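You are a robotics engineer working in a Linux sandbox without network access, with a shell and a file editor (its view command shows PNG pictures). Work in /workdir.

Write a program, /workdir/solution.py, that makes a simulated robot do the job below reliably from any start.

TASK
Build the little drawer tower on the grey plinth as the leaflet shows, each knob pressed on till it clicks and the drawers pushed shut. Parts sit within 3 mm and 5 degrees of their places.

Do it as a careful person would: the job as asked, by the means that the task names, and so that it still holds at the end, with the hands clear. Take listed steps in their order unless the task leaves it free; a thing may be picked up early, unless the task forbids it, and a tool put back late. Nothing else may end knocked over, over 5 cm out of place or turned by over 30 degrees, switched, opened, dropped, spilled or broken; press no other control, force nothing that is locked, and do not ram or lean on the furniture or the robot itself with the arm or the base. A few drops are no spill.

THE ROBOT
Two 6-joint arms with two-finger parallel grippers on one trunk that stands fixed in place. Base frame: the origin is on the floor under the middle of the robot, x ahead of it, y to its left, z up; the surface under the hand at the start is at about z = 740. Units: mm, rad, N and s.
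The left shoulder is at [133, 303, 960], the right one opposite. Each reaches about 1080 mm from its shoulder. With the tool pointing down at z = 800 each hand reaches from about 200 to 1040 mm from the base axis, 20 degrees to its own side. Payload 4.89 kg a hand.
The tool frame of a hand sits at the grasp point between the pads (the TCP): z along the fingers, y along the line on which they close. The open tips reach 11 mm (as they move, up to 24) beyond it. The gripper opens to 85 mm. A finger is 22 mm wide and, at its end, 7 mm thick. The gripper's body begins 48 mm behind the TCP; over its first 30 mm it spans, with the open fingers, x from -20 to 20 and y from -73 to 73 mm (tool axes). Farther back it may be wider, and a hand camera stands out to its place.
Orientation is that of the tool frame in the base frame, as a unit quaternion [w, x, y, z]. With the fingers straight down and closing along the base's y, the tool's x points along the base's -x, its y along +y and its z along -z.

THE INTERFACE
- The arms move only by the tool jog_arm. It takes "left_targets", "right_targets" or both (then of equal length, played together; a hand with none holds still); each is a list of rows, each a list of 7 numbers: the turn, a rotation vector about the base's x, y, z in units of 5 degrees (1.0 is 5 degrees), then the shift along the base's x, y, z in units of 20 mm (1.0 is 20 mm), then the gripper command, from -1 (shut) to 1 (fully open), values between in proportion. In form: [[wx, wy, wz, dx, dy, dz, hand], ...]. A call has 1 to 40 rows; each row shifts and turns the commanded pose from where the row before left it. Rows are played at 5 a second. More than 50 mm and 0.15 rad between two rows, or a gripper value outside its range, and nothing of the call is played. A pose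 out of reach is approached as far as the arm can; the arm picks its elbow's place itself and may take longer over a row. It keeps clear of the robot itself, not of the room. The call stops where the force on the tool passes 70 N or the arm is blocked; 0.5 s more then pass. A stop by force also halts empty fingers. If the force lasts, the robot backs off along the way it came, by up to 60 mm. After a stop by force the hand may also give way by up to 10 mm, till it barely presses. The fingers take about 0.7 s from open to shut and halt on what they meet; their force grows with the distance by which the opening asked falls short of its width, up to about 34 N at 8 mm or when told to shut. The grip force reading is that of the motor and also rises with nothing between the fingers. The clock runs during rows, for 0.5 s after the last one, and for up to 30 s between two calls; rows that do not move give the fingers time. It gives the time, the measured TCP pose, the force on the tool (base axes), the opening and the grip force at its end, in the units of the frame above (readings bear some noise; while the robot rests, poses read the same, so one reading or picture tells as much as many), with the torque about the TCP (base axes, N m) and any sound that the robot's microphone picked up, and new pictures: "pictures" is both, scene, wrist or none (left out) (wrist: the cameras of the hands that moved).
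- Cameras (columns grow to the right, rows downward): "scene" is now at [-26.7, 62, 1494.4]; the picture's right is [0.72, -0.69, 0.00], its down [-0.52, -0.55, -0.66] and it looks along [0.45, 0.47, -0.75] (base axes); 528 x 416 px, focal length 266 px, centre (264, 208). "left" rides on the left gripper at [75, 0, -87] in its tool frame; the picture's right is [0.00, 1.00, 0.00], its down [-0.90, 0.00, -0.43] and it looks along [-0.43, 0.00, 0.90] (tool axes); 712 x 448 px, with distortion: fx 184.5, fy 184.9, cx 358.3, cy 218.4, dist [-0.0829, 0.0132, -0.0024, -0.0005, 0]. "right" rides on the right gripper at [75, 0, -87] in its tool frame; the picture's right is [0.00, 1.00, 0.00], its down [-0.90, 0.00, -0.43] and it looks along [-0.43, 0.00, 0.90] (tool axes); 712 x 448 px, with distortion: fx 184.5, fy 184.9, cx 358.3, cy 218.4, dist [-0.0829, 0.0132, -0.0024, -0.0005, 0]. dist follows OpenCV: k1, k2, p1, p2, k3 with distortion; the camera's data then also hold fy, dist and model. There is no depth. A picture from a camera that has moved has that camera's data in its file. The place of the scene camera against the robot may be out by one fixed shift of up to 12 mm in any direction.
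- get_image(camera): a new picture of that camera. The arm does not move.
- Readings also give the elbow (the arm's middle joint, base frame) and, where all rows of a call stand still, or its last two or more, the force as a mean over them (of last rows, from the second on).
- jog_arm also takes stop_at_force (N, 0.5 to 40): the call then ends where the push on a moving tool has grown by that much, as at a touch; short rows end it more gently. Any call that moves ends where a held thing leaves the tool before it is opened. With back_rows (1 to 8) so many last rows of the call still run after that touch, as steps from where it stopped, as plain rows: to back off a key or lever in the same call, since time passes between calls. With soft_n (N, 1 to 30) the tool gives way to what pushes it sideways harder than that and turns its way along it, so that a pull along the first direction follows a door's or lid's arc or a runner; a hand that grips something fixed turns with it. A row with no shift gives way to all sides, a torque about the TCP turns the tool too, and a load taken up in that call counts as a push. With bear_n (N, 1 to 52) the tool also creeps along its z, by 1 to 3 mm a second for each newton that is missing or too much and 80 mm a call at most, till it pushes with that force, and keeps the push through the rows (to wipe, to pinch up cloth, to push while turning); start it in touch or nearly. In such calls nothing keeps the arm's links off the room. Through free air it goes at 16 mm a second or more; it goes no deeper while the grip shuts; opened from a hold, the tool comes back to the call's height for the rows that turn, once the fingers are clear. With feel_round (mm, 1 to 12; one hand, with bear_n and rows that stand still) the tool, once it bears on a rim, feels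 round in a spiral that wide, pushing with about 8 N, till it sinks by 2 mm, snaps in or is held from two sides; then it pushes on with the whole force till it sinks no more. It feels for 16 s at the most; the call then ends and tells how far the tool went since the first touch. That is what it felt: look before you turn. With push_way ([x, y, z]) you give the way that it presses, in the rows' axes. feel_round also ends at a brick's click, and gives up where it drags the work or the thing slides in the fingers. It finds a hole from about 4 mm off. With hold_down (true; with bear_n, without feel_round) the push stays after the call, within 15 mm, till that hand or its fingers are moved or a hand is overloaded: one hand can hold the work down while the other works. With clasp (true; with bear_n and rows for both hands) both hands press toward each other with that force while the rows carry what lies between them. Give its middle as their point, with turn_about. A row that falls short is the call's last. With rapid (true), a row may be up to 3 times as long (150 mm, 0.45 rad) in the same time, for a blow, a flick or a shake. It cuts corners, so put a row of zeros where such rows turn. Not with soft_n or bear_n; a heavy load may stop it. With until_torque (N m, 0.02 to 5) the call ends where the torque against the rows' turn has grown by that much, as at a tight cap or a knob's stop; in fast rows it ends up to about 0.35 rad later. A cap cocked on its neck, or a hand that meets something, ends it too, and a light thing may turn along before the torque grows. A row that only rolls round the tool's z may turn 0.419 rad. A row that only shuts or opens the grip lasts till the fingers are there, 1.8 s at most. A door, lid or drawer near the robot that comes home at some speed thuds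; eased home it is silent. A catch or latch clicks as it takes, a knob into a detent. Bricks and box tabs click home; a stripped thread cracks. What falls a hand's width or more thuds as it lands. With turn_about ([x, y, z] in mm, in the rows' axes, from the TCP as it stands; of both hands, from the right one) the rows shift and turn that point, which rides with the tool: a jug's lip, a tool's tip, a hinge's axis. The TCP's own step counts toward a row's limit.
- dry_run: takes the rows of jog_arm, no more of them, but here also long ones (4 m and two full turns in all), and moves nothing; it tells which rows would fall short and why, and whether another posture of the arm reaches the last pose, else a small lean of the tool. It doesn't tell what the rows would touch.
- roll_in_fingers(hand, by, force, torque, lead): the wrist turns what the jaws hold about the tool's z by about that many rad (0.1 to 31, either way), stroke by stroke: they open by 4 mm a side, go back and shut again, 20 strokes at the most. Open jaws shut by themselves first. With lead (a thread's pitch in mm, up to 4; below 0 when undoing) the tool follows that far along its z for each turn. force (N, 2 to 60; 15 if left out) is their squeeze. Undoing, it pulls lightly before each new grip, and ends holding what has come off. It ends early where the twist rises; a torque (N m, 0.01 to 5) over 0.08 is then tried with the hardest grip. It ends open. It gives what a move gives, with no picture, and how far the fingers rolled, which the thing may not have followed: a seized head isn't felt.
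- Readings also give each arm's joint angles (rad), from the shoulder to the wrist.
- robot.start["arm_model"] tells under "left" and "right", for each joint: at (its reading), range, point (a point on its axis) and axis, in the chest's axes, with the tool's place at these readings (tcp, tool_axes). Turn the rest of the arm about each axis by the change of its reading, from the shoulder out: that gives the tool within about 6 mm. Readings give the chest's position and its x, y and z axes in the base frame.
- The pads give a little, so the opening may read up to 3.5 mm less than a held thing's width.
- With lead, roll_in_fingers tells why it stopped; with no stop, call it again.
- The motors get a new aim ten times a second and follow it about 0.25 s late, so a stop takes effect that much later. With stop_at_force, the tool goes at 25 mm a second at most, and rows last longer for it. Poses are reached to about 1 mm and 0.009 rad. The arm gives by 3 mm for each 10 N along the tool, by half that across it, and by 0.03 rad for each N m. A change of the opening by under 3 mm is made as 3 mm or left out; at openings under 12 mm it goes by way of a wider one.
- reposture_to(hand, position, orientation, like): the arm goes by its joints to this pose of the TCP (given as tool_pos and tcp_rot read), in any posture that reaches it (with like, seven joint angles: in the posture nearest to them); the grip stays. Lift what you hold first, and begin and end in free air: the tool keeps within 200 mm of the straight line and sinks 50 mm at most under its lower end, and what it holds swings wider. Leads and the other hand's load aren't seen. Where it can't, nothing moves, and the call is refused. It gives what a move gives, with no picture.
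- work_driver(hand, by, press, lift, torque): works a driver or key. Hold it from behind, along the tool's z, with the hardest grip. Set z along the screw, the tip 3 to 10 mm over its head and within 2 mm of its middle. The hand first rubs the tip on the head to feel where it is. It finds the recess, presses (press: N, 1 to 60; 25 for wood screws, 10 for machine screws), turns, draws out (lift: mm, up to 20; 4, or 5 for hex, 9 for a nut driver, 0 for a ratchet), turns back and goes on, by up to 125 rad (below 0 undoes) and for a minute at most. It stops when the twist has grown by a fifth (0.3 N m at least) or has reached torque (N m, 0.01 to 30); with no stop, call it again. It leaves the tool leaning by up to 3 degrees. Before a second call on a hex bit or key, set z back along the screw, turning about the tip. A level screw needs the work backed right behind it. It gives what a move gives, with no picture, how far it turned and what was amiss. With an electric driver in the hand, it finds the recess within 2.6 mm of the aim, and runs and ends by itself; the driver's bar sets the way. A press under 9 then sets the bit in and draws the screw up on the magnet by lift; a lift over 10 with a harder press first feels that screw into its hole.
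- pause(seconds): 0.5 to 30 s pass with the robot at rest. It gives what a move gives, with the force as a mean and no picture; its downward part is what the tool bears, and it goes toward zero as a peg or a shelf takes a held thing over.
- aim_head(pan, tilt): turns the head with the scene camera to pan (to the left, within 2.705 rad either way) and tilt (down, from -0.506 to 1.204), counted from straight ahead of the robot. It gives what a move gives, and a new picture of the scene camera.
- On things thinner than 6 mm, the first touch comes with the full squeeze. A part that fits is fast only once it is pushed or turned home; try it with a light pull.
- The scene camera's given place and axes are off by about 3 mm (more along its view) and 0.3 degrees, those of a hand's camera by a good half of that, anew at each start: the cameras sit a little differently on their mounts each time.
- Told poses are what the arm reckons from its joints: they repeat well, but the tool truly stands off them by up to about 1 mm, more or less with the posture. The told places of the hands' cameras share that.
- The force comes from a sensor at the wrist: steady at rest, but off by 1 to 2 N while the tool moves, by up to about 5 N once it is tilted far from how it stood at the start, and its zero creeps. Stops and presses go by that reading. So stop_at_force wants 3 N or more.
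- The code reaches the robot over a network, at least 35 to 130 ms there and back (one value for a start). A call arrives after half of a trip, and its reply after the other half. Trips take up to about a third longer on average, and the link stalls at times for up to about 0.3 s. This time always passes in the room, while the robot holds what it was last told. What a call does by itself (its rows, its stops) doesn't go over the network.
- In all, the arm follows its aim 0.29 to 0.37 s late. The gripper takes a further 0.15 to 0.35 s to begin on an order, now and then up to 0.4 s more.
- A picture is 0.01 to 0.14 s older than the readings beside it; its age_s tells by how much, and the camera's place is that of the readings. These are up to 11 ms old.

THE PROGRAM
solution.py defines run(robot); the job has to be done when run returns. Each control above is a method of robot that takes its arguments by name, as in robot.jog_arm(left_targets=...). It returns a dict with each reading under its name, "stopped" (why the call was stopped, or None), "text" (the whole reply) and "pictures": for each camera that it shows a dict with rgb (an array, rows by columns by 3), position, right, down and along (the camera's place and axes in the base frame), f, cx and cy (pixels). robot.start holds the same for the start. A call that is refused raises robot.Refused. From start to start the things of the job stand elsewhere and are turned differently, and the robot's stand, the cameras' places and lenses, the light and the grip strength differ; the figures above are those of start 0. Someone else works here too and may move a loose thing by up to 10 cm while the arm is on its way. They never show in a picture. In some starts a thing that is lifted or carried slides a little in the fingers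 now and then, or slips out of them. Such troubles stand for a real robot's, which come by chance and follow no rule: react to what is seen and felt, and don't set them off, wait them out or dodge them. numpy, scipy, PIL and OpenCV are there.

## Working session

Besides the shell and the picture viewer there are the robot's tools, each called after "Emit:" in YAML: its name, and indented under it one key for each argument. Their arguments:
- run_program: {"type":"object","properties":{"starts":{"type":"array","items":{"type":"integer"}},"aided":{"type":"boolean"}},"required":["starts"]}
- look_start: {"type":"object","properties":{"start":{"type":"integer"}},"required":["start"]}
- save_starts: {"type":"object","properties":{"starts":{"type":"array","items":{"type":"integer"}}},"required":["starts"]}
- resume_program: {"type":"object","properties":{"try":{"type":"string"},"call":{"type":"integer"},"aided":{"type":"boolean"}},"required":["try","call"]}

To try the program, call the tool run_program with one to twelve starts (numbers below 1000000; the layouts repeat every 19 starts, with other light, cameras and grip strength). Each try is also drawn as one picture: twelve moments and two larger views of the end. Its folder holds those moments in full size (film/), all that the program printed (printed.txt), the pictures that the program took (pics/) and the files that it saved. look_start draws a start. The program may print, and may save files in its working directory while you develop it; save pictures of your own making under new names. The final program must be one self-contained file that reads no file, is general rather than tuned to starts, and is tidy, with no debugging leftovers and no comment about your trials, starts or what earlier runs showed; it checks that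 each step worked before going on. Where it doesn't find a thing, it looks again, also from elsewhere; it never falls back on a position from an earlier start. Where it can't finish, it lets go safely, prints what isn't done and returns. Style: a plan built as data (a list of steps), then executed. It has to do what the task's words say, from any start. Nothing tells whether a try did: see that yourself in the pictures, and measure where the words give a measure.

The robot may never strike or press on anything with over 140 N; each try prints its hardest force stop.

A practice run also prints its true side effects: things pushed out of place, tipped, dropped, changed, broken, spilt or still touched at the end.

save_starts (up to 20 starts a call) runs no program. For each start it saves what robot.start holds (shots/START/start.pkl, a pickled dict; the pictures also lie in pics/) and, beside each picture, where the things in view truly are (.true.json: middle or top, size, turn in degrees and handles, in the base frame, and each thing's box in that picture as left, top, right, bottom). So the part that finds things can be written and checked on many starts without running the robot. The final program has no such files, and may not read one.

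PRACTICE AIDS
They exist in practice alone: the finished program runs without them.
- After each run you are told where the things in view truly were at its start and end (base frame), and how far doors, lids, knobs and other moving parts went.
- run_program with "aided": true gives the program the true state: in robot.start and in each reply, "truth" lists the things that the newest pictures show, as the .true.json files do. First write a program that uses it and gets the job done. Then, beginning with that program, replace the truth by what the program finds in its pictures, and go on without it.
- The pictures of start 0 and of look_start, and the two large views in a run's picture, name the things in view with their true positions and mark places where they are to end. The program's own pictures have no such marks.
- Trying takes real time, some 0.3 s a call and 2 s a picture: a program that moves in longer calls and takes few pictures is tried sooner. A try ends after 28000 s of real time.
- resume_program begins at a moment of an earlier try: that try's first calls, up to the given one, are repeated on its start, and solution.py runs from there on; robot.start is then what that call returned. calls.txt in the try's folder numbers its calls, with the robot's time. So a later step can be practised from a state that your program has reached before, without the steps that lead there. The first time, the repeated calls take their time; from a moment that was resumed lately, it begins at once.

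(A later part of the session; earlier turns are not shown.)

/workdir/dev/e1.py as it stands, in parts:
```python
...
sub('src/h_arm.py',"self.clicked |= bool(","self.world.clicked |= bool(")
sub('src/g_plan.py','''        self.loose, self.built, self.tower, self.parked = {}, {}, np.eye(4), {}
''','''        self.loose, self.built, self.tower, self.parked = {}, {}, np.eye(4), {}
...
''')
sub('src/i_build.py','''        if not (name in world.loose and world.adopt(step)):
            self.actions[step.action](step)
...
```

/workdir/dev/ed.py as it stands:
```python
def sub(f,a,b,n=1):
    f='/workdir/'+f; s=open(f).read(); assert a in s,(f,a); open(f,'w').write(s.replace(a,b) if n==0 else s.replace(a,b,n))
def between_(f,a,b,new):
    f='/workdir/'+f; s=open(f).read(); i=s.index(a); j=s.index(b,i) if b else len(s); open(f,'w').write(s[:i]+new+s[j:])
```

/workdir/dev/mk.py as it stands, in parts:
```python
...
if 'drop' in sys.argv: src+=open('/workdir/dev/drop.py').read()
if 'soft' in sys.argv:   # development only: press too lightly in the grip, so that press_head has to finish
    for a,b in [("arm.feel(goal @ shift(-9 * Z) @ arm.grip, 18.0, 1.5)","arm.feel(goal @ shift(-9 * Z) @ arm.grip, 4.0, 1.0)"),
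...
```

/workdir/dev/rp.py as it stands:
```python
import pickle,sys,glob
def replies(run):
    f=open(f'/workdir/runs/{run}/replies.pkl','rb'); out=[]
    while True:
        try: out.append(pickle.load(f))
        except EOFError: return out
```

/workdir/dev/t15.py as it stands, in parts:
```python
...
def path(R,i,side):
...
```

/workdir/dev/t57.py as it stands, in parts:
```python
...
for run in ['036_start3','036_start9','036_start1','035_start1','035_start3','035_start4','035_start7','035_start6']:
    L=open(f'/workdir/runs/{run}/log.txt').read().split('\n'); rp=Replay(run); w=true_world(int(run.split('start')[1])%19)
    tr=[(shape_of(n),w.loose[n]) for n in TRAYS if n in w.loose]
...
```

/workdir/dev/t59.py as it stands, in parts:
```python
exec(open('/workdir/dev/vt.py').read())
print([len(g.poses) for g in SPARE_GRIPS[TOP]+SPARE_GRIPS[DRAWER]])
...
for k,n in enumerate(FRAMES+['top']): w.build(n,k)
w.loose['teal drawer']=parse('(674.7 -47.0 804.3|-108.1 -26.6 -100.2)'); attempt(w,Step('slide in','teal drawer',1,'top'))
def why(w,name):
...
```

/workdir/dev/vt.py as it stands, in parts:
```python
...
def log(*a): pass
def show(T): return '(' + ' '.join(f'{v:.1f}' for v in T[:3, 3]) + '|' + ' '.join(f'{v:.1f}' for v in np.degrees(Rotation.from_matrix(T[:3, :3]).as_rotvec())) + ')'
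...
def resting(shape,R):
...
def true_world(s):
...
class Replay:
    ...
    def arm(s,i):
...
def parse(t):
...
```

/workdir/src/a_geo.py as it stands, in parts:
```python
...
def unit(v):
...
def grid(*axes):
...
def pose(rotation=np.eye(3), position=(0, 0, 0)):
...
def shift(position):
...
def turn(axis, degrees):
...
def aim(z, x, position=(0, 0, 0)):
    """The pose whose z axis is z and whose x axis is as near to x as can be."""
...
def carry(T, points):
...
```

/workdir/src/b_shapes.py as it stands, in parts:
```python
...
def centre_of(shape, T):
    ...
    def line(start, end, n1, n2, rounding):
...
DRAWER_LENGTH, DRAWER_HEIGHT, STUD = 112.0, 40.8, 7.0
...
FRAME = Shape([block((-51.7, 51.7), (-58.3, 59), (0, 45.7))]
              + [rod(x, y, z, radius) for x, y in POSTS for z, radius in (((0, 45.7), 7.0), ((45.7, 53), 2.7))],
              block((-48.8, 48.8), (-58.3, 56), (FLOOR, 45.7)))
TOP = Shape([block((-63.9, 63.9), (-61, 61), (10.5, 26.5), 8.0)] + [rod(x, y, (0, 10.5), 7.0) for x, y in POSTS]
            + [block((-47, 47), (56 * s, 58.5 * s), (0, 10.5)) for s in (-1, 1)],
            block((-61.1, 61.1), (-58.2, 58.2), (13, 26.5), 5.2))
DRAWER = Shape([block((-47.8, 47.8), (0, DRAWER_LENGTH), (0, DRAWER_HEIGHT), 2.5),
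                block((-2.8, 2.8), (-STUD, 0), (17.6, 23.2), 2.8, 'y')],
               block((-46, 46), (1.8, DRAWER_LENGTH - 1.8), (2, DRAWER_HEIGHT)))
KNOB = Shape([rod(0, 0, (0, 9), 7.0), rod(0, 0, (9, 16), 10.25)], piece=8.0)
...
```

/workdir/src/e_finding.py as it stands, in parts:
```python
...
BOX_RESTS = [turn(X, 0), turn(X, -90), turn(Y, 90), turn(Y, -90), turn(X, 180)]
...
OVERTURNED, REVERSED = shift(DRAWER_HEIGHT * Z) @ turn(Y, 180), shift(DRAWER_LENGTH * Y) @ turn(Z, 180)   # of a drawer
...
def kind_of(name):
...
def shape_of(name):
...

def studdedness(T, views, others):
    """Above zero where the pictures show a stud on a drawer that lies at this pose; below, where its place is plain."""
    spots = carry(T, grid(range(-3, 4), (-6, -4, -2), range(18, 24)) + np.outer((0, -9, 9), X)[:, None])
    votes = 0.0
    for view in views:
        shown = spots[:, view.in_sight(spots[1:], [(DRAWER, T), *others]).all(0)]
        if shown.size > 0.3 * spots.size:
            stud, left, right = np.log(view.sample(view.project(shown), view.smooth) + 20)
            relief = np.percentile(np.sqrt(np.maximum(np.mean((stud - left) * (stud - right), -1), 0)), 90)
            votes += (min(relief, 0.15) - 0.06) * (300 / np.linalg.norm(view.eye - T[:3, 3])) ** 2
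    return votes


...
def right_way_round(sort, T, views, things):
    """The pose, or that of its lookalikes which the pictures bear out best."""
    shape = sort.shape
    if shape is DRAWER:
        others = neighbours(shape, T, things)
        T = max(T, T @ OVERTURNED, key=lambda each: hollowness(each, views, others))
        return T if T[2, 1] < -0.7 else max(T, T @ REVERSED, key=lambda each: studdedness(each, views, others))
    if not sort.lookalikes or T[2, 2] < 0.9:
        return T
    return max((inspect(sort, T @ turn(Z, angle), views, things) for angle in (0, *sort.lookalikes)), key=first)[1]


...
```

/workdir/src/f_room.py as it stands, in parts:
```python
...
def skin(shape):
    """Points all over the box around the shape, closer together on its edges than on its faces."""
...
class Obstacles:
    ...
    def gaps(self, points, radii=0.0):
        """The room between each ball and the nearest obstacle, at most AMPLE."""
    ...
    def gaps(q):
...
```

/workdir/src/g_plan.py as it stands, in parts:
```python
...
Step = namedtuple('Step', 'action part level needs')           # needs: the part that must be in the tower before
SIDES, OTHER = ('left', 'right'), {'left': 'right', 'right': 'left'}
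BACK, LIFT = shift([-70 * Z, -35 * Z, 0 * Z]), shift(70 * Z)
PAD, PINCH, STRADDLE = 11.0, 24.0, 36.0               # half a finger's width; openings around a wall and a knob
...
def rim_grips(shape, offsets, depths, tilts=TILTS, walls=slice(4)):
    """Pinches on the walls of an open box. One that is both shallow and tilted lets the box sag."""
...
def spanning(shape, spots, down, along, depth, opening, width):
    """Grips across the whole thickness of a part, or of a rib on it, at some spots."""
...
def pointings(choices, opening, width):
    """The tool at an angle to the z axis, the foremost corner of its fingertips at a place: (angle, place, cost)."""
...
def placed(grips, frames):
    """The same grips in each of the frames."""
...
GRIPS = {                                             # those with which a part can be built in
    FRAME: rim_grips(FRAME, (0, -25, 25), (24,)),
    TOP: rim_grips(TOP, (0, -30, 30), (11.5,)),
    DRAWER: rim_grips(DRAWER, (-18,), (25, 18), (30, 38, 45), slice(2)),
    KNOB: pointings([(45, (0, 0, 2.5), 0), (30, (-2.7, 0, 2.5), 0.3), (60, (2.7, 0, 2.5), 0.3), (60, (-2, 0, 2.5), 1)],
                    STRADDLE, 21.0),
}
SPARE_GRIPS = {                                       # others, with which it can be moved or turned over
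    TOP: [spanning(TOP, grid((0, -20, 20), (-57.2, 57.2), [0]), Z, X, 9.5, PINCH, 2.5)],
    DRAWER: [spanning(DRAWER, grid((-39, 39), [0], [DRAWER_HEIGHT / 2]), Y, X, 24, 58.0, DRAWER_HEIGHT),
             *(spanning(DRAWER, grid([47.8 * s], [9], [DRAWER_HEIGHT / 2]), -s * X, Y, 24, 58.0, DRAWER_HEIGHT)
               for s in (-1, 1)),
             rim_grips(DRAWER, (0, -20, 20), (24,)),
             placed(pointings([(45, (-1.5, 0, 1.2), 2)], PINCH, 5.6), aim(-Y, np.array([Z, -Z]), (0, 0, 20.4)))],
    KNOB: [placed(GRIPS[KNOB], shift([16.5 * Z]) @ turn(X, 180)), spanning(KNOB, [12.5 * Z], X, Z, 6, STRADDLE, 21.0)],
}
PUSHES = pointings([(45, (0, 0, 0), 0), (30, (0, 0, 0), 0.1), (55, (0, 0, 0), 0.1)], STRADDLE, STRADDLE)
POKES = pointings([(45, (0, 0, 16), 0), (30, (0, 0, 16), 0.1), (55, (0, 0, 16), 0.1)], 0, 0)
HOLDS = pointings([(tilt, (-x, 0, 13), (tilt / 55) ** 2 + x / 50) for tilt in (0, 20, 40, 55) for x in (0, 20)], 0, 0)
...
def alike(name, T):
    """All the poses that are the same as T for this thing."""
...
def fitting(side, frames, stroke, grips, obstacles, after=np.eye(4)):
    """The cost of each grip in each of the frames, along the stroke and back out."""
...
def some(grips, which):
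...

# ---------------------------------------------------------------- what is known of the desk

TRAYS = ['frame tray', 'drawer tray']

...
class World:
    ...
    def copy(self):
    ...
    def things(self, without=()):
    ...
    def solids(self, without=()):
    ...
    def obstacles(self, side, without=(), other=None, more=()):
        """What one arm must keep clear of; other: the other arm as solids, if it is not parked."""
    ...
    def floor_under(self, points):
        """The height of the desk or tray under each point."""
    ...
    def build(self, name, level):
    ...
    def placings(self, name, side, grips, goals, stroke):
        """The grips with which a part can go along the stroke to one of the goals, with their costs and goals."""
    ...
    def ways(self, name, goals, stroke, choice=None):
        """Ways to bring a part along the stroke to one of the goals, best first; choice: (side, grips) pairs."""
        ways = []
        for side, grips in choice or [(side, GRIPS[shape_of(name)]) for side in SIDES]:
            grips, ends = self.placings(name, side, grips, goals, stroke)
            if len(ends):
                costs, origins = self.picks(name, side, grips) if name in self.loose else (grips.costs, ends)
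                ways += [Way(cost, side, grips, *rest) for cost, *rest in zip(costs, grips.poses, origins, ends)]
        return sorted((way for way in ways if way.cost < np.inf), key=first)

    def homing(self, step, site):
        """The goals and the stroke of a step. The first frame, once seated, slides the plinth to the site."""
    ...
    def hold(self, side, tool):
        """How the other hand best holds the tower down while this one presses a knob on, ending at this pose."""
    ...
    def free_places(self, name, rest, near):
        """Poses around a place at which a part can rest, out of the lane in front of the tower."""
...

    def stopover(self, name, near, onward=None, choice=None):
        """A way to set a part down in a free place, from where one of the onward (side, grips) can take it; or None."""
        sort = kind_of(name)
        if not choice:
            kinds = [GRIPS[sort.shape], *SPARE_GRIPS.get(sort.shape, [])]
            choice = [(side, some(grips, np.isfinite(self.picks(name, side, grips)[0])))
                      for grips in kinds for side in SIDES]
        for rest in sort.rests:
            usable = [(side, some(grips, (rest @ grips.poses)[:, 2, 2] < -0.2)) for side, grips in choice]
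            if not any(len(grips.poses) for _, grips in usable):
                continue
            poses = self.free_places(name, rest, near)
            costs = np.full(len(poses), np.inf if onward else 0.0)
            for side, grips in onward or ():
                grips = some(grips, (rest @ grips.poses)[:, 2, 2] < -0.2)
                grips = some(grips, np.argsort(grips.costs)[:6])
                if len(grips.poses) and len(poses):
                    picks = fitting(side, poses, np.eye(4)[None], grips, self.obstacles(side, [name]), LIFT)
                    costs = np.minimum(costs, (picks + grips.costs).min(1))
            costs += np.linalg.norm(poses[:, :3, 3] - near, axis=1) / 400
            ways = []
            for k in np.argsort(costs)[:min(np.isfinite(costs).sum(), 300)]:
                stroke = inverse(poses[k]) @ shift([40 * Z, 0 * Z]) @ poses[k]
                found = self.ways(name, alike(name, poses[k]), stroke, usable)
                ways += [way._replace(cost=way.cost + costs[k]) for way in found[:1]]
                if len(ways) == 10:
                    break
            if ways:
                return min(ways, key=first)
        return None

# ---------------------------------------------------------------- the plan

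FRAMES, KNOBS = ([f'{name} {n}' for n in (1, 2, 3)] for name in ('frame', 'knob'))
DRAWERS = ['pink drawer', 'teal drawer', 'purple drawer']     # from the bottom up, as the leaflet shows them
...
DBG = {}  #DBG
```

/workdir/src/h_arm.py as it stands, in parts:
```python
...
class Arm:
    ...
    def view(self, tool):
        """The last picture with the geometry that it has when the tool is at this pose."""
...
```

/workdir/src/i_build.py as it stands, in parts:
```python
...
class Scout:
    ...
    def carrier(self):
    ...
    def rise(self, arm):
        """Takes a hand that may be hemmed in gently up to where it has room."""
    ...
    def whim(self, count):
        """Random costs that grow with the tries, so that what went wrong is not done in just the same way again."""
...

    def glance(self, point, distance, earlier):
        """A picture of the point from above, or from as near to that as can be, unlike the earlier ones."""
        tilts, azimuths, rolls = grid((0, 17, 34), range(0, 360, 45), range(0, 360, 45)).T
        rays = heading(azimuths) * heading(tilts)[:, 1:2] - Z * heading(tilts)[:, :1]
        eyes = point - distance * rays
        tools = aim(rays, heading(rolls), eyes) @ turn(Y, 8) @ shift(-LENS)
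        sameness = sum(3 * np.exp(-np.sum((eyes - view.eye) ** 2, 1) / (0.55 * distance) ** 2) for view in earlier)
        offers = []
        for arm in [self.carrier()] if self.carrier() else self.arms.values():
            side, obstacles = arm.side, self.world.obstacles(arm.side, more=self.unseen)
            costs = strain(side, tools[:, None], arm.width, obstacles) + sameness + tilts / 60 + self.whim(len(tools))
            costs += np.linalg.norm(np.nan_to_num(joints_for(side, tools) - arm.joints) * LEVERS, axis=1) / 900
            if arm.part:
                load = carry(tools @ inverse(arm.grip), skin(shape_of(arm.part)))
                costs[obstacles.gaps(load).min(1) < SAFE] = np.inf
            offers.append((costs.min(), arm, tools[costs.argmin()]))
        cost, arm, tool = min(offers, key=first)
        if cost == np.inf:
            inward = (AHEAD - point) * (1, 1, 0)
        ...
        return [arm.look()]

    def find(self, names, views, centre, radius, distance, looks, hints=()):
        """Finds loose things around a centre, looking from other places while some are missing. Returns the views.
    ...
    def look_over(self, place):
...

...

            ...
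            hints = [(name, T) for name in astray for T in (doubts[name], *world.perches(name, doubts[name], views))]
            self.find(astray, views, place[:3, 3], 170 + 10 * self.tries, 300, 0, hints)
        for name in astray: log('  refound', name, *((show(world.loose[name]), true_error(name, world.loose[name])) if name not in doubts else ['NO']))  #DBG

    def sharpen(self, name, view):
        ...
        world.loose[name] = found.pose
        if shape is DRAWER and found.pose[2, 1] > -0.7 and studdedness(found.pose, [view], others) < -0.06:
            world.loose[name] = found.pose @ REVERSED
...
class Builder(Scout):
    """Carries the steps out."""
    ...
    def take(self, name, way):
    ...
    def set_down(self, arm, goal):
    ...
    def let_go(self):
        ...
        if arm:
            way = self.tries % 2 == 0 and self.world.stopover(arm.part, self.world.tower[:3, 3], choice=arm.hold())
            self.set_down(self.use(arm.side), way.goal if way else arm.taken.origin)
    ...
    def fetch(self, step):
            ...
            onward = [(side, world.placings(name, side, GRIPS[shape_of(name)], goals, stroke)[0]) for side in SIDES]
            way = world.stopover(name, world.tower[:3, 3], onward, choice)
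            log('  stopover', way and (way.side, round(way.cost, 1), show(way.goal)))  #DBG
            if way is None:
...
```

```bash
cd /workdir; nproc; cat > dev/t60.py <<'EOF'
exec(open('/workdir/dev/vt.py').read())
import multiprocessing as mp, collections
exec(open('/workdir/dev/t60_try.py').read())
def job(a):
    run,name,rk,seed=a; s=int(run.split('start')[1])%19; w=true_world(s); g=np.random.default_rng(seed)
    site=parse(re.search(r'site (\(.*?\))',open(f'/workdir/runs/{run}/log.txt').read())[1])
    L=open(f'/workdir/runs/{run}/log.txt').read()
    w.tower=w.tower@site
    if np.linalg.norm(w.tower[:3,1]@unit((w.tower[:3,3]-(60,0,740))))<0: pass
    sh=shape_of(name); order=FRAMES+['top']
    done=order[:order.index(name)] if name in order else order
    step=Step('stack',name,len(done),'') if name in order else Step('slide in',name,1,'top')
    # the right one of the two ends
    best=None
    for T in alike('plinth',w.tower):
        w2=w.copy(); w2.tower=T
        for k,n in enumerate(order): w2.build(n,k)
        c=min(w2.placings('teal drawer',sd,GRIPS[DRAWER],*w2.homing(Step('','teal drawer',1,''),T))[0].costs.min(initial=99) for sd in SIDES)
        if best is None or c<best[0]: best=(c,T)
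    w.tower=best[1]
    for k,n in enumerate(done): w.build(n,k)
    a0=centre_of(sh,w.loose[name]); rest=resting(sh,BOX_RESTS[rk])
    for _ in range(300):
        p=a0+(w.tower[:3,3]-a0)*g.uniform(0,.8)+g.normal(size=3)*45; p[2]=w.floor_under(p[None])[0]
        T=shift(p)@turn(Z,g.uniform(0,360))@rest
        if Obstacles(w.solids([name,*TRAYS])[:-len(w.bounds)]).gaps(carry(T,skin(sh))).min()>2: break
    w.loose[name]=T
    return (name,rk),attempt(w,step)
runs=[os.path.basename(r) for r in sorted(glob.glob('/workdir/runs/03[34]_*'))]
kinds=eval(sys.argv[1])
jobs=[(r,n,rk,i*7+rk) for n,rk in kinds for i,r in enumerate(runs)]
res=collections.defaultdict(list)
with mp.Pool(os.cpu_count()) as p:
    for k,v in p.imap(job,jobs): res[k].append(v)
for k,v in res.items(): print(k,''.join(map(str,v)),sum(x!='-' for x in v),'/',len(v))
EOF
cat > dev/t60_try.py <<'EOF'
def attempt(w,step):
    name=step.part
    for k in range(4):
        goals,stroke=w.homing(step,w.tower); ways=w.ways(name,goals,stroke)
        if ways: return k
        onward=[(side,w.placings(name,side,GRIPS[shape_of(name)],goals,stroke)[0]) for side in SIDES]
        way=w.stopover(name,w.tower[:3,3],onward)
        if not way: return '-'
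        w.loose[name]=way.goal
    return '-'
EOF
time OMP_NUM_THREADS=1 timeout 560 python dev/t60.py "[('top',0),('top',2),('top',4),('teal drawer',0),('teal drawer',1),('teal drawer',2),('teal drawer',4),('frame 3',0),('frame 3',1),('frame 3',2),('frame 3',4)]"
```

```text
2
('top', 0) 0000000000000000 16 / 16
('top', 2) 0-00---0-1--00-0 8 / 16
('top', 4) --1-----11--11-- 5 / 16
('teal drawer', 0) 1111000010100111 16 / 16
('teal drawer', 1) 1100010001001001 16 / 16
('teal drawer', 2) -1111-1-11111111 13 / 16
('teal drawer', 4) ---------111---- 3 / 16
('frame 3', 0) 0000000000000001 16 / 16
('frame 3', 1) 0-000-0000000000 14 / 16
('frame 3', 2) --0----0-0--001- 6 / 16
('frame 3', 4) ---------------- 0 / 16
real	1m55.366s
user	3m46.295s
sys	0m0.553s
```

```bash
cd /workdir; cat > dev/t60_try.py <<'EOF'
def attempt(w,step):
    name=step.part; sh=shape_of(name); sort=kind_of(name)
    for k in range(4):
        goals,stroke=w.homing(step,w.tower); ways=w.ways(name,goals,stroke)
        if ways: return k
        onward=[(side,w.placings(name,side,GRIPS[shape_of(name)],goals,stroke)[0]) for side in SIDES]
        way=w.stopover(name,w.tower[:3,3],onward)
        if not way:
            picks=[some(g,np.isfinite(w.picks(name,s,g)[0])) for g in [GRIPS[sh],*SPARE_GRIPS.get(sh,[])] for s in SIDES]
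            print(name,k,centre_of(sh,w.loose[name]).round(),w.tower[:2,3].round(),'pick',[sum(int(((r@g.poses)[:,2,2]<-.2).sum()) for g in picks) for r in sort.rests],'onward',[sum(int(((r@g.poses)[:,2,2]<-.2).sum()) for _,g in onward) for r in sort.rests],flush=True)
            return '-'
        w.loose[name]=way.goal
    return '-'
EOF
time OMP_NUM_THREADS=1 timeout 560 python dev/t60.py "[('top',4),('teal drawer',2),('teal drawer',4),('frame 3',2)]"
```

```text
top 0 [1134.  253.  757.] [814.  30.] pick [0, 0, 0] onward [446, 109, 0]
top 0 [883. 223. 757.] [830.  86.] pick [0, 16, 44] onward [420, 85, 0]
top 0 [1101.  198.  757.] [839.  -9.] pick [0, 0, 0] onward [446, 98, 0]
top 0 [1031.  215.  757.] [799.  64.] pick [0, 8, 16] onward [460, 110, 0]
top 0 [1084.  235.  757.] [814.  69.] pick [0, 0, 0] onward [434, 104, 0]
top 0 [1015.  260.  757.] [868.  97.] pick [0, 18, 36] onward [384, 82, 0]
top 0 [1066.  385.  757.] [834.  71.] pick [0, 14, 28] onward [418, 88, 0]
top 0 [956. 228. 757.] [750. 111.] pick [0, 24, 54] onward [488, 100, 0]
top 0 [1050.  191.  757.] [845.  77.] pick [0, 16, 32] onward [410, 106, 0]
top 0 [1135.  304.  757.] [779.  71.] pick [0, 0, 0] onward [454, 96, 0]
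teal drawer 0 [712. -68. 792.] [830.  86.] pick [0, 22, 30, 0, 0] onward [8, 8, 0, 0, 0]
top 0 [1045.  176.  757.] [857.  15.] pick [0, 9, 18] onward [384, 86, 0]
teal drawer 0 [789. -24. 792.] [868.  97.] pick [0, 0, 9, 0, 0] onward [16, 16, 0, 0, 0]
teal drawer 0 [757. -55. 792.] [834.  71.] pick [0, 0, 14, 0, 0] onward [15, 15, 0, 0, 0]
teal drawer 0 [758. -58. 764.] [830.  86.] pick [0, 0, 0, 0, 0] onward [8, 8, 0, 0, 0]
teal drawer 0 [785. -94. 760.] [814.  30.] pick [0, 0, 0, 0, 0] onward [28, 28, 0, 0, 0]
teal drawer 0 [572. 349. 764.] [547. 512.] pick [0, 0, 0, 0, 0] onward [16, 16, 0, 0, 0]
teal drawer 0 [ 775. -133.  764.] [799.  64.] pick [0, 0, 0, 0, 0] onward [32, 32, 0, 0, 0]
teal drawer 0 [ 745. -170.  764.] [839.  -9.] pick [0, 0, 0, 0, 0] onward [22, 22, 0, 0, 0]
teal drawer 0 [809. -55. 760.] [868.  97.] pick [0, 0, 0, 0, 0] onward [16, 16, 0, 0, 0]
teal drawer 0 [ 803. -145.  760.] [814.  69.] pick [0, 0, 0, 0, 0] onward [23, 23, 0, 0, 0]
teal drawer 0 [ 751. -109.  760.] [834.  71.] pick [0, 0, 0, 0, 0] onward [15, 15, 0, 0, 0]
teal drawer 0 [ 681. -174.  764.] [809. -44.] pick [0, 0, 0, 0, 0] onward [16, 16, 0, 0, 0]
teal drawer 0 [593. 374. 764.] [540. 546.] pick [0, 0, 0, 0, 0] onward [16, 16, 0, 0, 0]
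teal drawer 0 [569.  -9. 764.] [533. 166.] pick [0, 0, 0, 0, 0] onward [16, 16, 0, 0, 0]
teal drawer 0 [821. -98. 760.] [779.  71.] pick [0, 0, 0, 0, 0] onward [22, 22, 0, 0, 0]
teal drawer 0 [ 691. -138.  764.] [857.  15.] pick [0, 0, 0, 0, 0] onward [16, 16, 0, 0, 0]
frame 3 0 [913. 184. 807.] [830.  86.] pick [0, 0, 0, 0, 0] onward [156, 26, 0, 38, 0]
frame 3 0 [992.  73. 807.] [814.  30.] pick [0, 0, 0, 0, 0] onward [122, 85, 0, 20, 0]
frame 3 0 [985. 104. 807.] [799.  64.] pick [0, 0, 0, 0, 0] onward [160, 90, 0, 38, 0]
frame 3 0 [997.  54. 807.] [839.  -9.] pick [0, 0, 0, 0, 0] onward [138, 72, 0, 32, 0]
frame 3 0 [947. 197. 807.] [868.  97.] pick [0, 0, 0, 0, 0] onward [122, 86, 20, 0, 0]
frame 3 0 [985. 166. 807.] [814.  69.] pick [0, 0, 0, 0, 0] onward [150, 72, 0, 38, 0]
frame 3 0 [997.  96. 807.] [809. -44.] pick [0, 0, 0, 0, 0] onward [133, 87, 0, 20, 0]
frame 3 0 [979. 223. 807.] [750. 111.] pick [0, 0, 0, 0, 0] onward [196, 52, 4, 35, 0]
frame 3 0 [898. 211. 807.] [845.  77.] pick [0, 0, 0, 0, 0] onward [128, 74, 0, 38, 0]
frame 3 0 [959. 254. 807.] [857.  15.] pick [0, 0, 0, 0, 0] onward [117, 85, 20, 0, 0]
('top', 4) --1-----11--11-- 5 / 16
('teal drawer', 2) -1111-1-11111111 13 / 16
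('teal drawer', 4) ---------111---- 3 / 16
('frame 3', 2) --0----0-0--001- 6 / 16
real	1m8.769s
user	2m11.825s
sys	0m0.506s
```

```bash
cd /workdir/dev; python - <<'EOF'
from ed import *
between_('src/g_plan.py','SPARE_GRIPS = {','PUSHES =','''SPARE_GRIPS = {                                       # others, with which it can be moved or turned over
    FRAME: [spanning(FRAME, grid([51.7 * s], (0, -20, 20), [22.8]), -s * X, Y, 24, 66.0, 45.7) for s in (-1, 1)],
    TOP: [spanning(TOP, grid((0, -20, 20), (-57.2, 57.2), [0]), Z, X, 9.5, PINCH, 2.5)],
    DRAWER: [spanning(DRAWER, grid((-39, 39), [0], [20.4]), Y, X, 24, 58.0, DRAWER_HEIGHT),
             *(spanning(DRAWER, [(47.8 * s, 9, 20.4)], -s * X, Y, 24, 58.0, DRAWER_HEIGHT) for s in (-1, 1)),
             rim_grips(DRAWER, (0, -20, 20), (24,)),
             placed(pointings([(45, (-1.5, 0, 1.2), 2), (70, (3.5, 0, 1.2), 2)], PINCH, 5.6),
                    aim(-Y, np.array([Z, -Z]), (0, 0, 20.4)))],
    KNOB: [placed(GRIPS[KNOB], shift([16.5 * Z]) @ turn(X, 180)), spanning(KNOB, [12.5 * Z], X, Z, 6, STRADDLE, 21.0)],
}
''')
sub('src/g_plan.py','''                grips = some(grips, (rest @ grips.poses)[:, 2, 2] < -0.2)
                grips = some(grips, np.argsort(grips.costs)[:6])
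''','''                rise = (rest @ grips.poses)[:, 2, 2]
                grips = some(grips, [k for k in np.argsort(grips.costs + 2 * rise) if rise[k] < -0.2][:6])
''')
EOF
cd ..; time OMP_NUM_THREADS=1 timeout 560 python dev/t60.py "[('top',4),('teal drawer',2),('teal drawer',4),('frame 3',2)]"
```

```text
top 0 [1134.  253.  757.] [814.  30.] pick [0, 0, 0] onward [446, 109, 0]
top 0 [883. 223. 757.] [830.  86.] pick [0, 16, 44] onward [420, 85, 0]
top 0 [1101.  198.  757.] [839.  -9.] pick [0, 0, 0] onward [446, 98, 0]
top 0 [1031.  215.  757.] [799.  64.] pick [0, 8, 16] onward [460, 110, 0]
top 0 [1084.  235.  757.] [814.  69.] pick [0, 0, 0] onward [434, 104, 0]
top 0 [1015.  260.  757.] [868.  97.] pick [0, 18, 36] onward [384, 82, 0]
top 0 [1066.  385.  757.] [834.  71.] pick [0, 14, 28] onward [418, 88, 0]
top 0 [956. 228. 757.] [750. 111.] pick [0, 24, 54] onward [488, 100, 0]
top 0 [1050.  191.  757.] [845.  77.] pick [0, 16, 32] onward [410, 106, 0]
top 0 [1135.  304.  757.] [779.  71.] pick [0, 0, 0] onward [454, 96, 0]
teal drawer 0 [712. -68. 792.] [830.  86.] pick [0, 22, 30, 0, 0] onward [8, 8, 0, 0, 0]
top 0 [1045.  176.  757.] [857.  15.] pick [0, 9, 18] onward [384, 86, 0]
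teal drawer 0 [789. -24. 792.] [868.  97.] pick [0, 0, 9, 0, 0] onward [16, 16, 0, 0, 0]
teal drawer 0 [757. -55. 792.] [834.  71.] pick [0, 0, 14, 0, 0] onward [15, 15, 0, 0, 0]
teal drawer 0 [758. -58. 764.] [830.  86.] pick [0, 0, 0, 0, 0] onward [8, 8, 0, 0, 0]
teal drawer 0 [785. -94. 760.] [814.  30.] pick [0, 0, 0, 0, 0] onward [28, 28, 0, 0, 0]
teal drawer 0 [572. 349. 764.] [547. 512.] pick [0, 0, 0, 0, 0] onward [16, 16, 0, 0, 0]
teal drawer 0 [ 775. -133.  764.] [799.  64.] pick [0, 0, 0, 0, 0] onward [32, 32, 0, 0, 0]
teal drawer 0 [809. -55. 760.] [868.  97.] pick [0, 0, 0, 0, 0] onward [16, 16, 0, 0, 0]
teal drawer 0 [ 803. -145.  760.] [814.  69.] pick [0, 0, 0, 0, 0] onward [23, 23, 0, 0, 0]
teal drawer 0 [ 751. -109.  760.] [834.  71.] pick [0, 0, 0, 0, 0] onward [15, 15, 0, 0, 0]
teal drawer 0 [ 681. -174.  764.] [809. -44.] pick [0, 0, 0, 0, 0] onward [16, 16, 0, 0, 0]
teal drawer 0 [593. 374. 764.] [540. 546.] pick [0, 0, 0, 0, 0] onward [16, 16, 0, 0, 0]
teal drawer 0 [569.  -9. 764.] [533. 166.] pick [0, 0, 0, 0, 0] onward [16, 16, 0, 0, 0]
teal drawer 0 [821. -98. 760.] [779.  71.] pick [0, 0, 0, 0, 0] onward [22, 22, 0, 0, 0]
teal drawer 0 [ 691. -138.  764.] [857.  15.] pick [0, 0, 0, 0, 0] onward [16, 16, 0, 0, 0]
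frame 3 0 [992.  73. 807.] [814.  30.] pick [0, 0, 0, 0, 0] onward [122, 85, 0, 20, 0]
frame 3 0 [997.  96. 807.] [809. -44.] pick [0, 0, 0, 0, 0] onward [133, 87, 0, 20, 0]
frame 3 0 [979. 223. 807.] [750. 111.] pick [0, 0, 0, 0, 0] onward [196, 52, 4, 35, 0]
frame 3 0 [985. 166. 807.] [814.  69.] pick [0, 0, 16, 0, 0] onward [150, 72, 0, 38, 0]
frame 3 0 [898. 211. 807.] [845.  77.] pick [0, 0, 24, 0, 0] onward [128, 74, 0, 38, 0]
('top', 4) --1-----11--11-- 5 / 16
('teal drawer', 2) -1111-1-11111111 13 / 16
('teal drawer', 4) ----1----111---- 4 / 16
('frame 3', 2) 1-0111-0-0--0011 11 / 16
real	1m20.465s
user	2m37.175s
sys	0m0.443s
```

```bash
cd /workdir/dev; python - <<'EOF'
from ed import *
between_('src/g_plan.py','    def stopover(self','''            ways = []
            for k in np.argsort(costs)''','''    def handiness(self, name, poses, choice):
        """For each pose at which a part may rest, about the least cost of getting at it with one of (side, grips)."""
        costs = np.full(len(poses), np.inf)
        for side, grips in choice if len(poses) else ():
            rise = (poses[0] @ grips.poses)[:, 2, 2]
            grips = some(grips, [k for k in np.argsort(grips.costs + 2 * rise) if rise[k] < -0.2][:6])
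            if len(grips.poses):
                picks = fitting(side, poses, np.eye(4)[None], grips, self.obstacles(side, [name]), LIFT)
                costs = np.minimum(costs, (picks + grips.costs).min(1))
        return costs

    def stopover(self, name, near, onward=None, choice=None):
        """A way to set a part down in a free place, from where one of the onward (side, grips) can take it; or None."""
        sort = kind_of(name)
        if not choice:
            kinds = [GRIPS[sort.shape], *SPARE_GRIPS[sort.shape]]
            choice = [(side, grips._replace(costs=self.picks(name, side, grips)[0])) for grips in kinds for side in SIDES]
        for rest in sort.rests:
            usable = [(side, some(grips, np.isfinite(grips.costs) & ((rest @ grips.poses)[:, 2, 2] < -0.2)))
                      for side, grips in choice]
            if not any(len(grips.poses) for _, grips in usable):
                continue
            poses = self.free_places(name, rest, near)
            costs = np.linalg.norm(poses[:, :3, 3] - near, axis=1) / 400
            costs += self.handiness(name, poses, onward) if onward else 0
            poses, costs = poses[np.isfinite(costs)], costs[np.isfinite(costs)]
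            order = np.argsort(costs + np.minimum(self.handiness(name, poses, usable), 50))
''')
sub('src/g_plan.py','for k in np.argsort(costs)[:min(np.isfinite(costs).sum(), 300)]:','for k in order[:200]:')
EOF
cd ..; sed -n '/def stopover/,/return None/p' src/g_plan.py; time OMP_NUM_THREADS=1 timeout 560 python dev/t60.py "[('top',4),('teal drawer',2),('teal drawer',0),('frame 3',2)]"
```

```text
    def stopover(self, name, near, onward=None, choice=None):
        """A way to set a part down in a free place, from where one of the onward (side, grips) can take it; or None."""
        sort = kind_of(name)
        if not choice:
            kinds = [GRIPS[sort.shape], *SPARE_GRIPS[sort.shape]]
            choice = [(side, grips._replace(costs=self.picks(name, side, grips)[0])) for grips in kinds for side in SIDES]
        for rest in sort.rests:
            usable = [(side, some(grips, np.isfinite(grips.costs) & ((rest @ grips.poses)[:, 2, 2] < -0.2)))
                      for side, grips in choice]
            if not any(len(grips.poses) for _, grips in usable):
                continue
            poses = self.free_places(name, rest, near)
            costs = np.linalg.norm(poses[:, :3, 3] - near, axis=1) / 400
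            costs += self.handiness(name, poses, onward) if onward else 0
            poses, costs = poses[np.isfinite(costs)], costs[np.isfinite(costs)]
            order = np.argsort(costs + np.minimum(self.handiness(name, poses, usable), 50))
            ways = []
            for k in order[:200]:
                stroke = inverse(poses[k]) @ shift([40 * Z, 0 * Z]) @ poses[k]
                found = self.ways(name, alike(name, poses[k]), stroke, usable)
                ways += [way._replace(cost=way.cost + costs[k]) for way in found[:1]]
                if len(ways) == 10:
                    break
            if ways:
                return min(ways, key=first)
        return None
top 0 [1134.  253.  757.] [814.  30.] pick [0, 0, 0] onward [446, 109, 0]
top 0 [883. 223. 757.] [830.  86.] pick [0, 16, 44] onward [420, 85, 0]
top 0 [1101.  198.  757.] [839.  -9.] pick [0, 0, 0] onward [446, 98, 0]
top 0 [1031.  215.  757.] [799.  64.] pick [0, 8, 16] onward [460, 110, 0]
top 0 [1084.  235.  757.] [814.  69.] pick [0, 0, 0] onward [434, 104, 0]
top 0 [1015.  260.  757.] [868.  97.] pick [0, 18, 36] onward [384, 82, 0]
top 0 [1066.  385.  757.] [834.  71.] pick [0, 14, 28] onward [418, 88, 0]
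top 0 [956. 228. 757.] [750. 111.] pick [0, 24, 54] onward [488, 100, 0]
top 0 [1050.  191.  757.] [845.  77.] pick [0, 16, 32] onward [410, 106, 0]
top 0 [1135.  304.  757.] [779.  71.] pick [0, 0, 0] onward [454, 96, 0]
teal drawer 0 [712. -68. 792.] [830.  86.] pick [0, 22, 30, 0, 0] onward [8, 8, 0, 0, 0]
top 0 [1045.  176.  757.] [857.  15.] pick [0, 9, 18] onward [384, 86, 0]
teal drawer 0 [789. -24. 792.] [868.  97.] pick [0, 0, 9, 0, 0] onward [16, 16, 0, 0, 0]
teal drawer 0 [757. -55. 792.] [834.  71.] pick [0, 0, 14, 0, 0] onward [15, 15, 0, 0, 0]
frame 3 0 [992.  73. 807.] [814.  30.] pick [0, 0, 0, 0, 0] onward [122, 85, 0, 20, 0]
frame 3 0 [997.  96. 807.] [809. -44.] pick [0, 0, 0, 0, 0] onward [133, 87, 0, 20, 0]
frame 3 0 [979. 223. 807.] [750. 111.] pick [0, 0, 0, 0, 0] onward [196, 52, 4, 35, 0]
frame 3 0 [985. 166. 807.] [814.  69.] pick [0, 0, 16, 0, 0] onward [150, 72, 0, 38, 0]
frame 3 0 [898. 211. 807.] [845.  77.] pick [0, 0, 24, 0, 0] onward [128, 74, 0, 38, 0]
('top', 4) --1-----11--11-- 5 / 16
('teal drawer', 2) -1111-1-11111111 13 / 16
('teal drawer', 0) 1111000010100111 16 / 16
('frame 3', 2) 1-0111-0-0--0011 11 / 16
real	1m33.425s
user	3m3.851s
sys	0m0.532s
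```

```bash
cd /workdir/dev; python - <<'EOF'
from ed import *
old=open('/workdir/dev/src_bak_035/g_plan.py').read()
a=old.index('    def stopover(self'); b=old.index('# ---------------------------------------------------------------- the plan')
between_('src/g_plan.py','    def handiness(self','# ---------------------------------------------------------------- the plan',old[a:b])
sub('src/g_plan.py','''        """A way to set a part down in a free place, from where one of the onward (side, grips) can take it; or None."""
        sort = kind_of(name)
        if not choice:
            kinds = [GRIPS[sort.shape], *SPARE_GRIPS.get(sort.shape, [])]
            choice = [(side, some(grips, np.isfinite(self.picks(name, side, grips)[0])))
                      for grips in kinds for side in SIDES]
        for rest in sort.rests:
            usable = [(side, some(grips, (rest @ grips.poses)[:, 2, 2] < -0.2)) for side, grips in choice]
''','''        """A way to set a part down in a free place, or None.

        One of the onward (side, grips) can take it from there; failing that, a grip that turns it to a better side.
        """
        sort = kind_of(name)
        every = [(side, grips) for grips in (GRIPS[sort.shape], *SPARE_GRIPS[sort.shape]) for side in SIDES]
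        choice = choice or [(side, some(grips, np.isfinite(self.picks(name, side, grips)[0]))) for side, grips in every]
        options = [(rest, onward) for rest in sort.rests]
        options += [(rest, downward(every, better, 0.45)) for better, rest in itertools.combinations(sort.rests, 2)]
        for rest, onward in options:
            usable = downward(choice, rest)
''')
sub('src/g_plan.py','''            for side, grips in onward or ():
                grips = some(grips, (rest @ grips.poses)[:, 2, 2] < -0.2)
''','''            for side, grips in downward(onward or (), rest):
''')
sub('src/g_plan.py','''

# ---------------------------------------------------------------- what is known of the desk''','''

def downward(choice, rest, least=0.2):
    """Of (side, grips) pairs, those grips that point down by at least this sine when the part rests so."""
    return [(side, some(grips, (rest @ grips.poses)[:, 2, 2] < -least)) for side, grips in choice]


# ---------------------------------------------------------------- what is known of the desk''')
EOF
cd ..; sed -n '/def stopover/,/return None/p' src/g_plan.py; time OMP_NUM_THREADS=1 timeout 560 python dev/t60.py "[('top',4),('top',2),('teal drawer',2),('teal drawer',4),('frame 3',1),('frame 3',2)]" | tail -6
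```

```text
    def stopover(self, name, near, onward=None, choice=None):
        """A way to set a part down in a free place, or None.

        One of the onward (side, grips) can take it from there; failing that, a grip that turns it to a better side.
        """
        sort = kind_of(name)
        every = [(side, grips) for grips in (GRIPS[sort.shape], *SPARE_GRIPS[sort.shape]) for side in SIDES]
        choice = choice or [(side, some(grips, np.isfinite(self.picks(name, side, grips)[0]))) for side, grips in every]
        options = [(rest, onward) for rest in sort.rests]
        options += [(rest, downward(every, better, 0.45)) for better, rest in itertools.combinations(sort.rests, 2)]
        for rest, onward in options:
            usable = downward(choice, rest)
            if not any(len(grips.poses) for _, grips in usable):
                continue
            poses = self.free_places(name, rest, near)
            costs = np.full(len(poses), np.inf if onward else 0.0)
            for side, grips in downward(onward or (), rest):
                grips = some(grips, np.argsort(grips.costs)[:6])
                if len(grips.poses) and len(poses):
                    picks = fitting(side, poses, np.eye(4)[None], grips, self.obstacles(side, [name]), LIFT)
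                    costs = np.minimum(costs, (picks + grips.costs).min(1))
            costs += np.linalg.norm(poses[:, :3, 3] - near, axis=1) / 400
            ways = []
            for k in np.argsort(costs)[:min(np.isfinite(costs).sum(), 300)]:
                stroke = inverse(poses[k]) @ shift([40 * Z, 0 * Z]) @ poses[k]
                found = self.ways(name, alike(name, poses[k]), stroke, usable)
                ways += [way._replace(cost=way.cost + costs[k]) for way in found[:1]]
                if len(ways) == 10:
                    break
            if ways:
                return min(ways, key=first)
        return None
('top', 4) --1----311--11-- 6 / 16
('top', 2) 0-00---021--00-0 9 / 16
('teal drawer', 2) 2111121211111111 16 / 16
('teal drawer', 4) ----1----111---- 4 / 16
('frame 3', 1) 0-000-0000000000 14 / 16
('frame 3', 2) --011120-0-20011 12 / 16
real	6m39.981s
user	13m0.030s
sys	0m2.846s
```

```bash
cd /workdir; cat > dev/t61.py <<'EOF'
exec(open('/workdir/dev/vt.py').read())
w=true_world(8); w.tower=shift((815,29,740))@turn(Z,-117)
for k,n in enumerate(FRAMES): w.build(n,k)
name='top'; step=Step('stack','top',3,''); sort=kind_of(name)
goals,stroke=w.homing(step,w.tower)
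onward=[(side,w.placings(name,side,GRIPS[TOP],goals,stroke)[0]) for side in SIDES]
rest=sort.rests[1]; poses=w.free_places(name,rest,w.tower[:3,3]); print(len(poses),poses[:,:2,3].min(0),poses[:,:2,3].max(0))
def feas(choice):
    out={}
    for side,g in downward(choice,rest):
        c=fitting(side,poses,np.eye(4)[None],g,w.obstacles(side,[name]),LIFT)
        t=np.round(np.degrees(np.arcsin(-(rest@g.poses)[:,2,2])))
        for tt in set(t): out[tt]=out.get(tt,False)|np.isfinite(c[:,t==tt]).any(1)
    return out
A=feas(onward); B=feas([(s,SPARE_GRIPS[TOP][0]) for s in SIDES])
print({k:int(v.sum()) for k,v in A.items()},{k:int(v.sum()) for k,v in B.items()})
print({(int(a),int(b)):int((A[a]&B[b]).sum()) for a in sorted(A) for b in sorted(B)})
EOF
OMP_NUM_THREADS=1 python dev/t61.py
```

```text
462 [ 804.85 -142.47] [1188.25  360.47]
{np.float64(40.0): 172, np.float64(15.0): 71, np.float64(50.0): 202, np.float64(58.0): 169, np.float64(30.0): 113} {np.float64(40.0): 158, np.float64(30.0): 108, np.float64(15.0): 0}
{(15, 15): 0, (15, 30): 0, (15, 40): 0, (30, 15): 0, (30, 30): 0, (30, 40): 0, (40, 15): 0, (40, 30): 0, (40, 40): 0, (50, 15): 0, (50, 30): 3, (50, 40): 4, (58, 15): 0, (58, 30): 4, (58, 40): 5}
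```

```bash
cd /workdir/dev; python - <<'EOF'
from ed import *
between_('src/g_plan.py','''        """A way to set a part down in a free place, or None.''','''            usable = downward''','''        """A way to set a part down in a free place, from where one of the onward (side, grips) can take it; or None."""
        sort = kind_of(name)
        choice = choice or [(side, some(grips, np.isfinite(self.picks(name, side, grips)[0])))
                            for grips in (GRIPS[sort.shape], *SPARE_GRIPS[sort.shape]) for side in SIDES]
        for rest in sort.rests:
''')
sub('src/g_plan.py','''def downward(choice, rest, least=0.2):
    """Of (side, grips) pairs, those grips that point down by at least this sine when the part rests so."""
    return [(side, some(grips, (rest @ grips.poses)[:, 2, 2] < -least)) for side, grips in choice]''','''def downward(choice, rest):
    """Of (side, grips) pairs, those grips that point downward when the part rests like this."""
    return [(side, some(grips, (rest @ grips.poses)[:, 2, 2] < -0.2)) for side, grips in choice]''')
sub('src/g_plan.py','''Z, X, 9.5, PINCH, 2.5)],''','''Z, X, 9.5, PINCH, 2.5),
          spanning(TOP, [(-63.9, 0, 18.5)], X, Y, 22, 44.0, 16.0)],''')
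sub('dev/t60_try.py','''way=w.stopover(name,w.tower[:3,3],onward)''','''way=w.stopover(name,w.tower[:3,3],onward) or w.stopover(name,w.tower[:3,3])''')
EOF
cd ..; time OMP_NUM_THREADS=1 timeout 560 python dev/t60.py "[('top',4),('top',2),('teal drawer',2),('frame 3',2)]" | tail -4
```

```text
('top', 4) 1-11-1-2111-11-1 11 / 16
('top', 2) 0200--10111-0010 13 / 16
('teal drawer', 2) 2111121211111111 16 / 16
('frame 3', 2) 1-0111-0-0--0011 11 / 16
real	3m3.687s
user	5m57.039s
sys	0m1.139s
```

```bash
cd /workdir/dev; python - <<'EOF'
from ed import *
sub('src/i_build.py','''    def glance(self, point, distance, earlier):
        """A picture of the point from above, or from as near to that as can be, unlike the earlier ones."""
        tilts, azimuths, rolls = grid((0, 17, 34), range(0, 360, 45), range(0, 360, 45)).T
''','''    def glance(self, point, distance, earlier, line=0 * X):
        """A picture of the point, or of a place near it, unlike the earlier ones: from above or aslant along a line."""
        tilts, azimuths, rolls = grid((45,) if line.any() else (0, 17, 34), range(0, 360, 45), range(0, 360, 45)).T
''')
sub('src/i_build.py','''        sameness = sum(3 * np.exp(-np.sum((eyes - view.eye) ** 2, 1) / (0.55 * distance) ** 2) for view in earlier)
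''','''        sameness = sum(3 * np.exp(-np.sum((eyes - view.eye) ** 2, 1) / (0.55 * distance) ** 2) for view in earlier)
        worth = 10 * np.abs(rays @ line) - tilts / 60 - sameness
''')
sub('src/i_build.py','''obstacles) + sameness + tilts / 60 + self.whim(len(tools))''','''obstacles) - worth + self.whim(len(tools))''')
sub('src/i_build.py','''            self.find(astray, views, place[:3, 3], 170 + 10 * self.tries, 300, 0, hints)
''','''            views = self.find(astray, views, place[:3, 3], 170 + 10 * self.tries, 300, 0, hints)
        for name in astray:
            if name in DRAWERS and name not in doubts and lying(T := world.loose[name]):
                views += self.glance(centre_of(DRAWER, T), 220, [], T[:3, 1])
                log('   ends', [[round(float(studdedness(P, [v], [])), 2) for v in views] for P in (T, T @ REVERSED)])  #DBG
                world.loose[name] = right_way_round(kind_of(name), T, views, world.things([name]))
''')
sub('src/i_build.py','found.pose[2, 1] > -0.7 and','lying(found.pose) and')
sub('src/e_finding.py','''        return T if T[2, 1] < -0.7 else max(T, T @ REVERSED, key=lambda each: studdedness(each, views, others))''','''        return max(T, T @ REVERSED, key=lambda each: studdedness(each, views, others)) if lying(T) else T''')
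sub('src/e_finding.py','''def studdedness(''','''def lying(T):
    """Whether a drawer at this pose does not stand on its back, so that its two ends can be mistaken."""
    return T[2, 1] > -0.7


def studdedness(''')
sub('src/i_build.py','''            way = world.stopover(name, world.tower[:3, 3], onward, choice)
''','''            way = world.stopover(name, choice, onward) or world.stopover(name, choice)
''')
sub('src/i_build.py','''self.world.stopover(arm.part, self.world.tower[:3, 3], choice=arm.hold())''','''self.world.stopover(arm.part, arm.hold())''')
sub('src/g_plan.py','''    def stopover(self, name, near, onward=None, choice=None):''','''    def stopover(self, name, choice=None, onward=()):''')
sub('src/g_plan.py','''        sort = kind_of(name)
        choice = choice or''','''        sort, near = kind_of(name), self.tower[:3, 3]
        choice = choice or''')
sub('src/g_plan.py','downward(onward or (), rest)','downward(onward, rest)')
sub('dev/t60_try.py','w.stopover(name,w.tower[:3,3],onward) or w.stopover(name,w.tower[:3,3])','w.stopover(name,None,onward) or w.stopover(name)')
sub('dev/mk.py',"if 'soft' in","if 'flip' in sys.argv: src+=open('/workdir/dev/flip.py').read()\nif 'soft' in")
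EOF
cat > flip.py <<'EOF'

# ---- development only: lays parts down on other sides first, to practise turning them back
TRIES = 8
_attempt, _FLIPS = Builder.attempt, {'top': [2, 4], 'frame 2': [2], 'teal drawer': [3], 'purple drawer': [0]}
def _flipping_attempt(self, step):
    name, world = step.part, self.world
    todo, sort = _FLIPS.get(name), kind_of(name)
    while todo and len(world.built) > 1 and name in world.loose and name not in self.doubts and not self.carrier():
        saved = list(sort.rests); sort.rests[:] = [resting(sort.shape, BOX_RESTS[todo[0]])]
        g = SPARE_GRIPS[TOP][0]
        onward = [(s, some(g, g.costs > 0.1)) for s in SIDES] if len(todo) == 2 else ()
        way = world.stopover(name, None, onward) or world.stopover(name); sort.rests[:] = saved
        log('FLIP', name, todo.pop(0), way and show(way.goal))
        if way:
            self.set_down(self.take(name, way), way.goal)
            if not todo:
                self.doubts[name] = world.loose.pop(name)
    _attempt(self, step)
Builder.attempt = _flipping_attempt
EOF
cd ..; python dev/mk.py flip
```

```text
2225 lines
```

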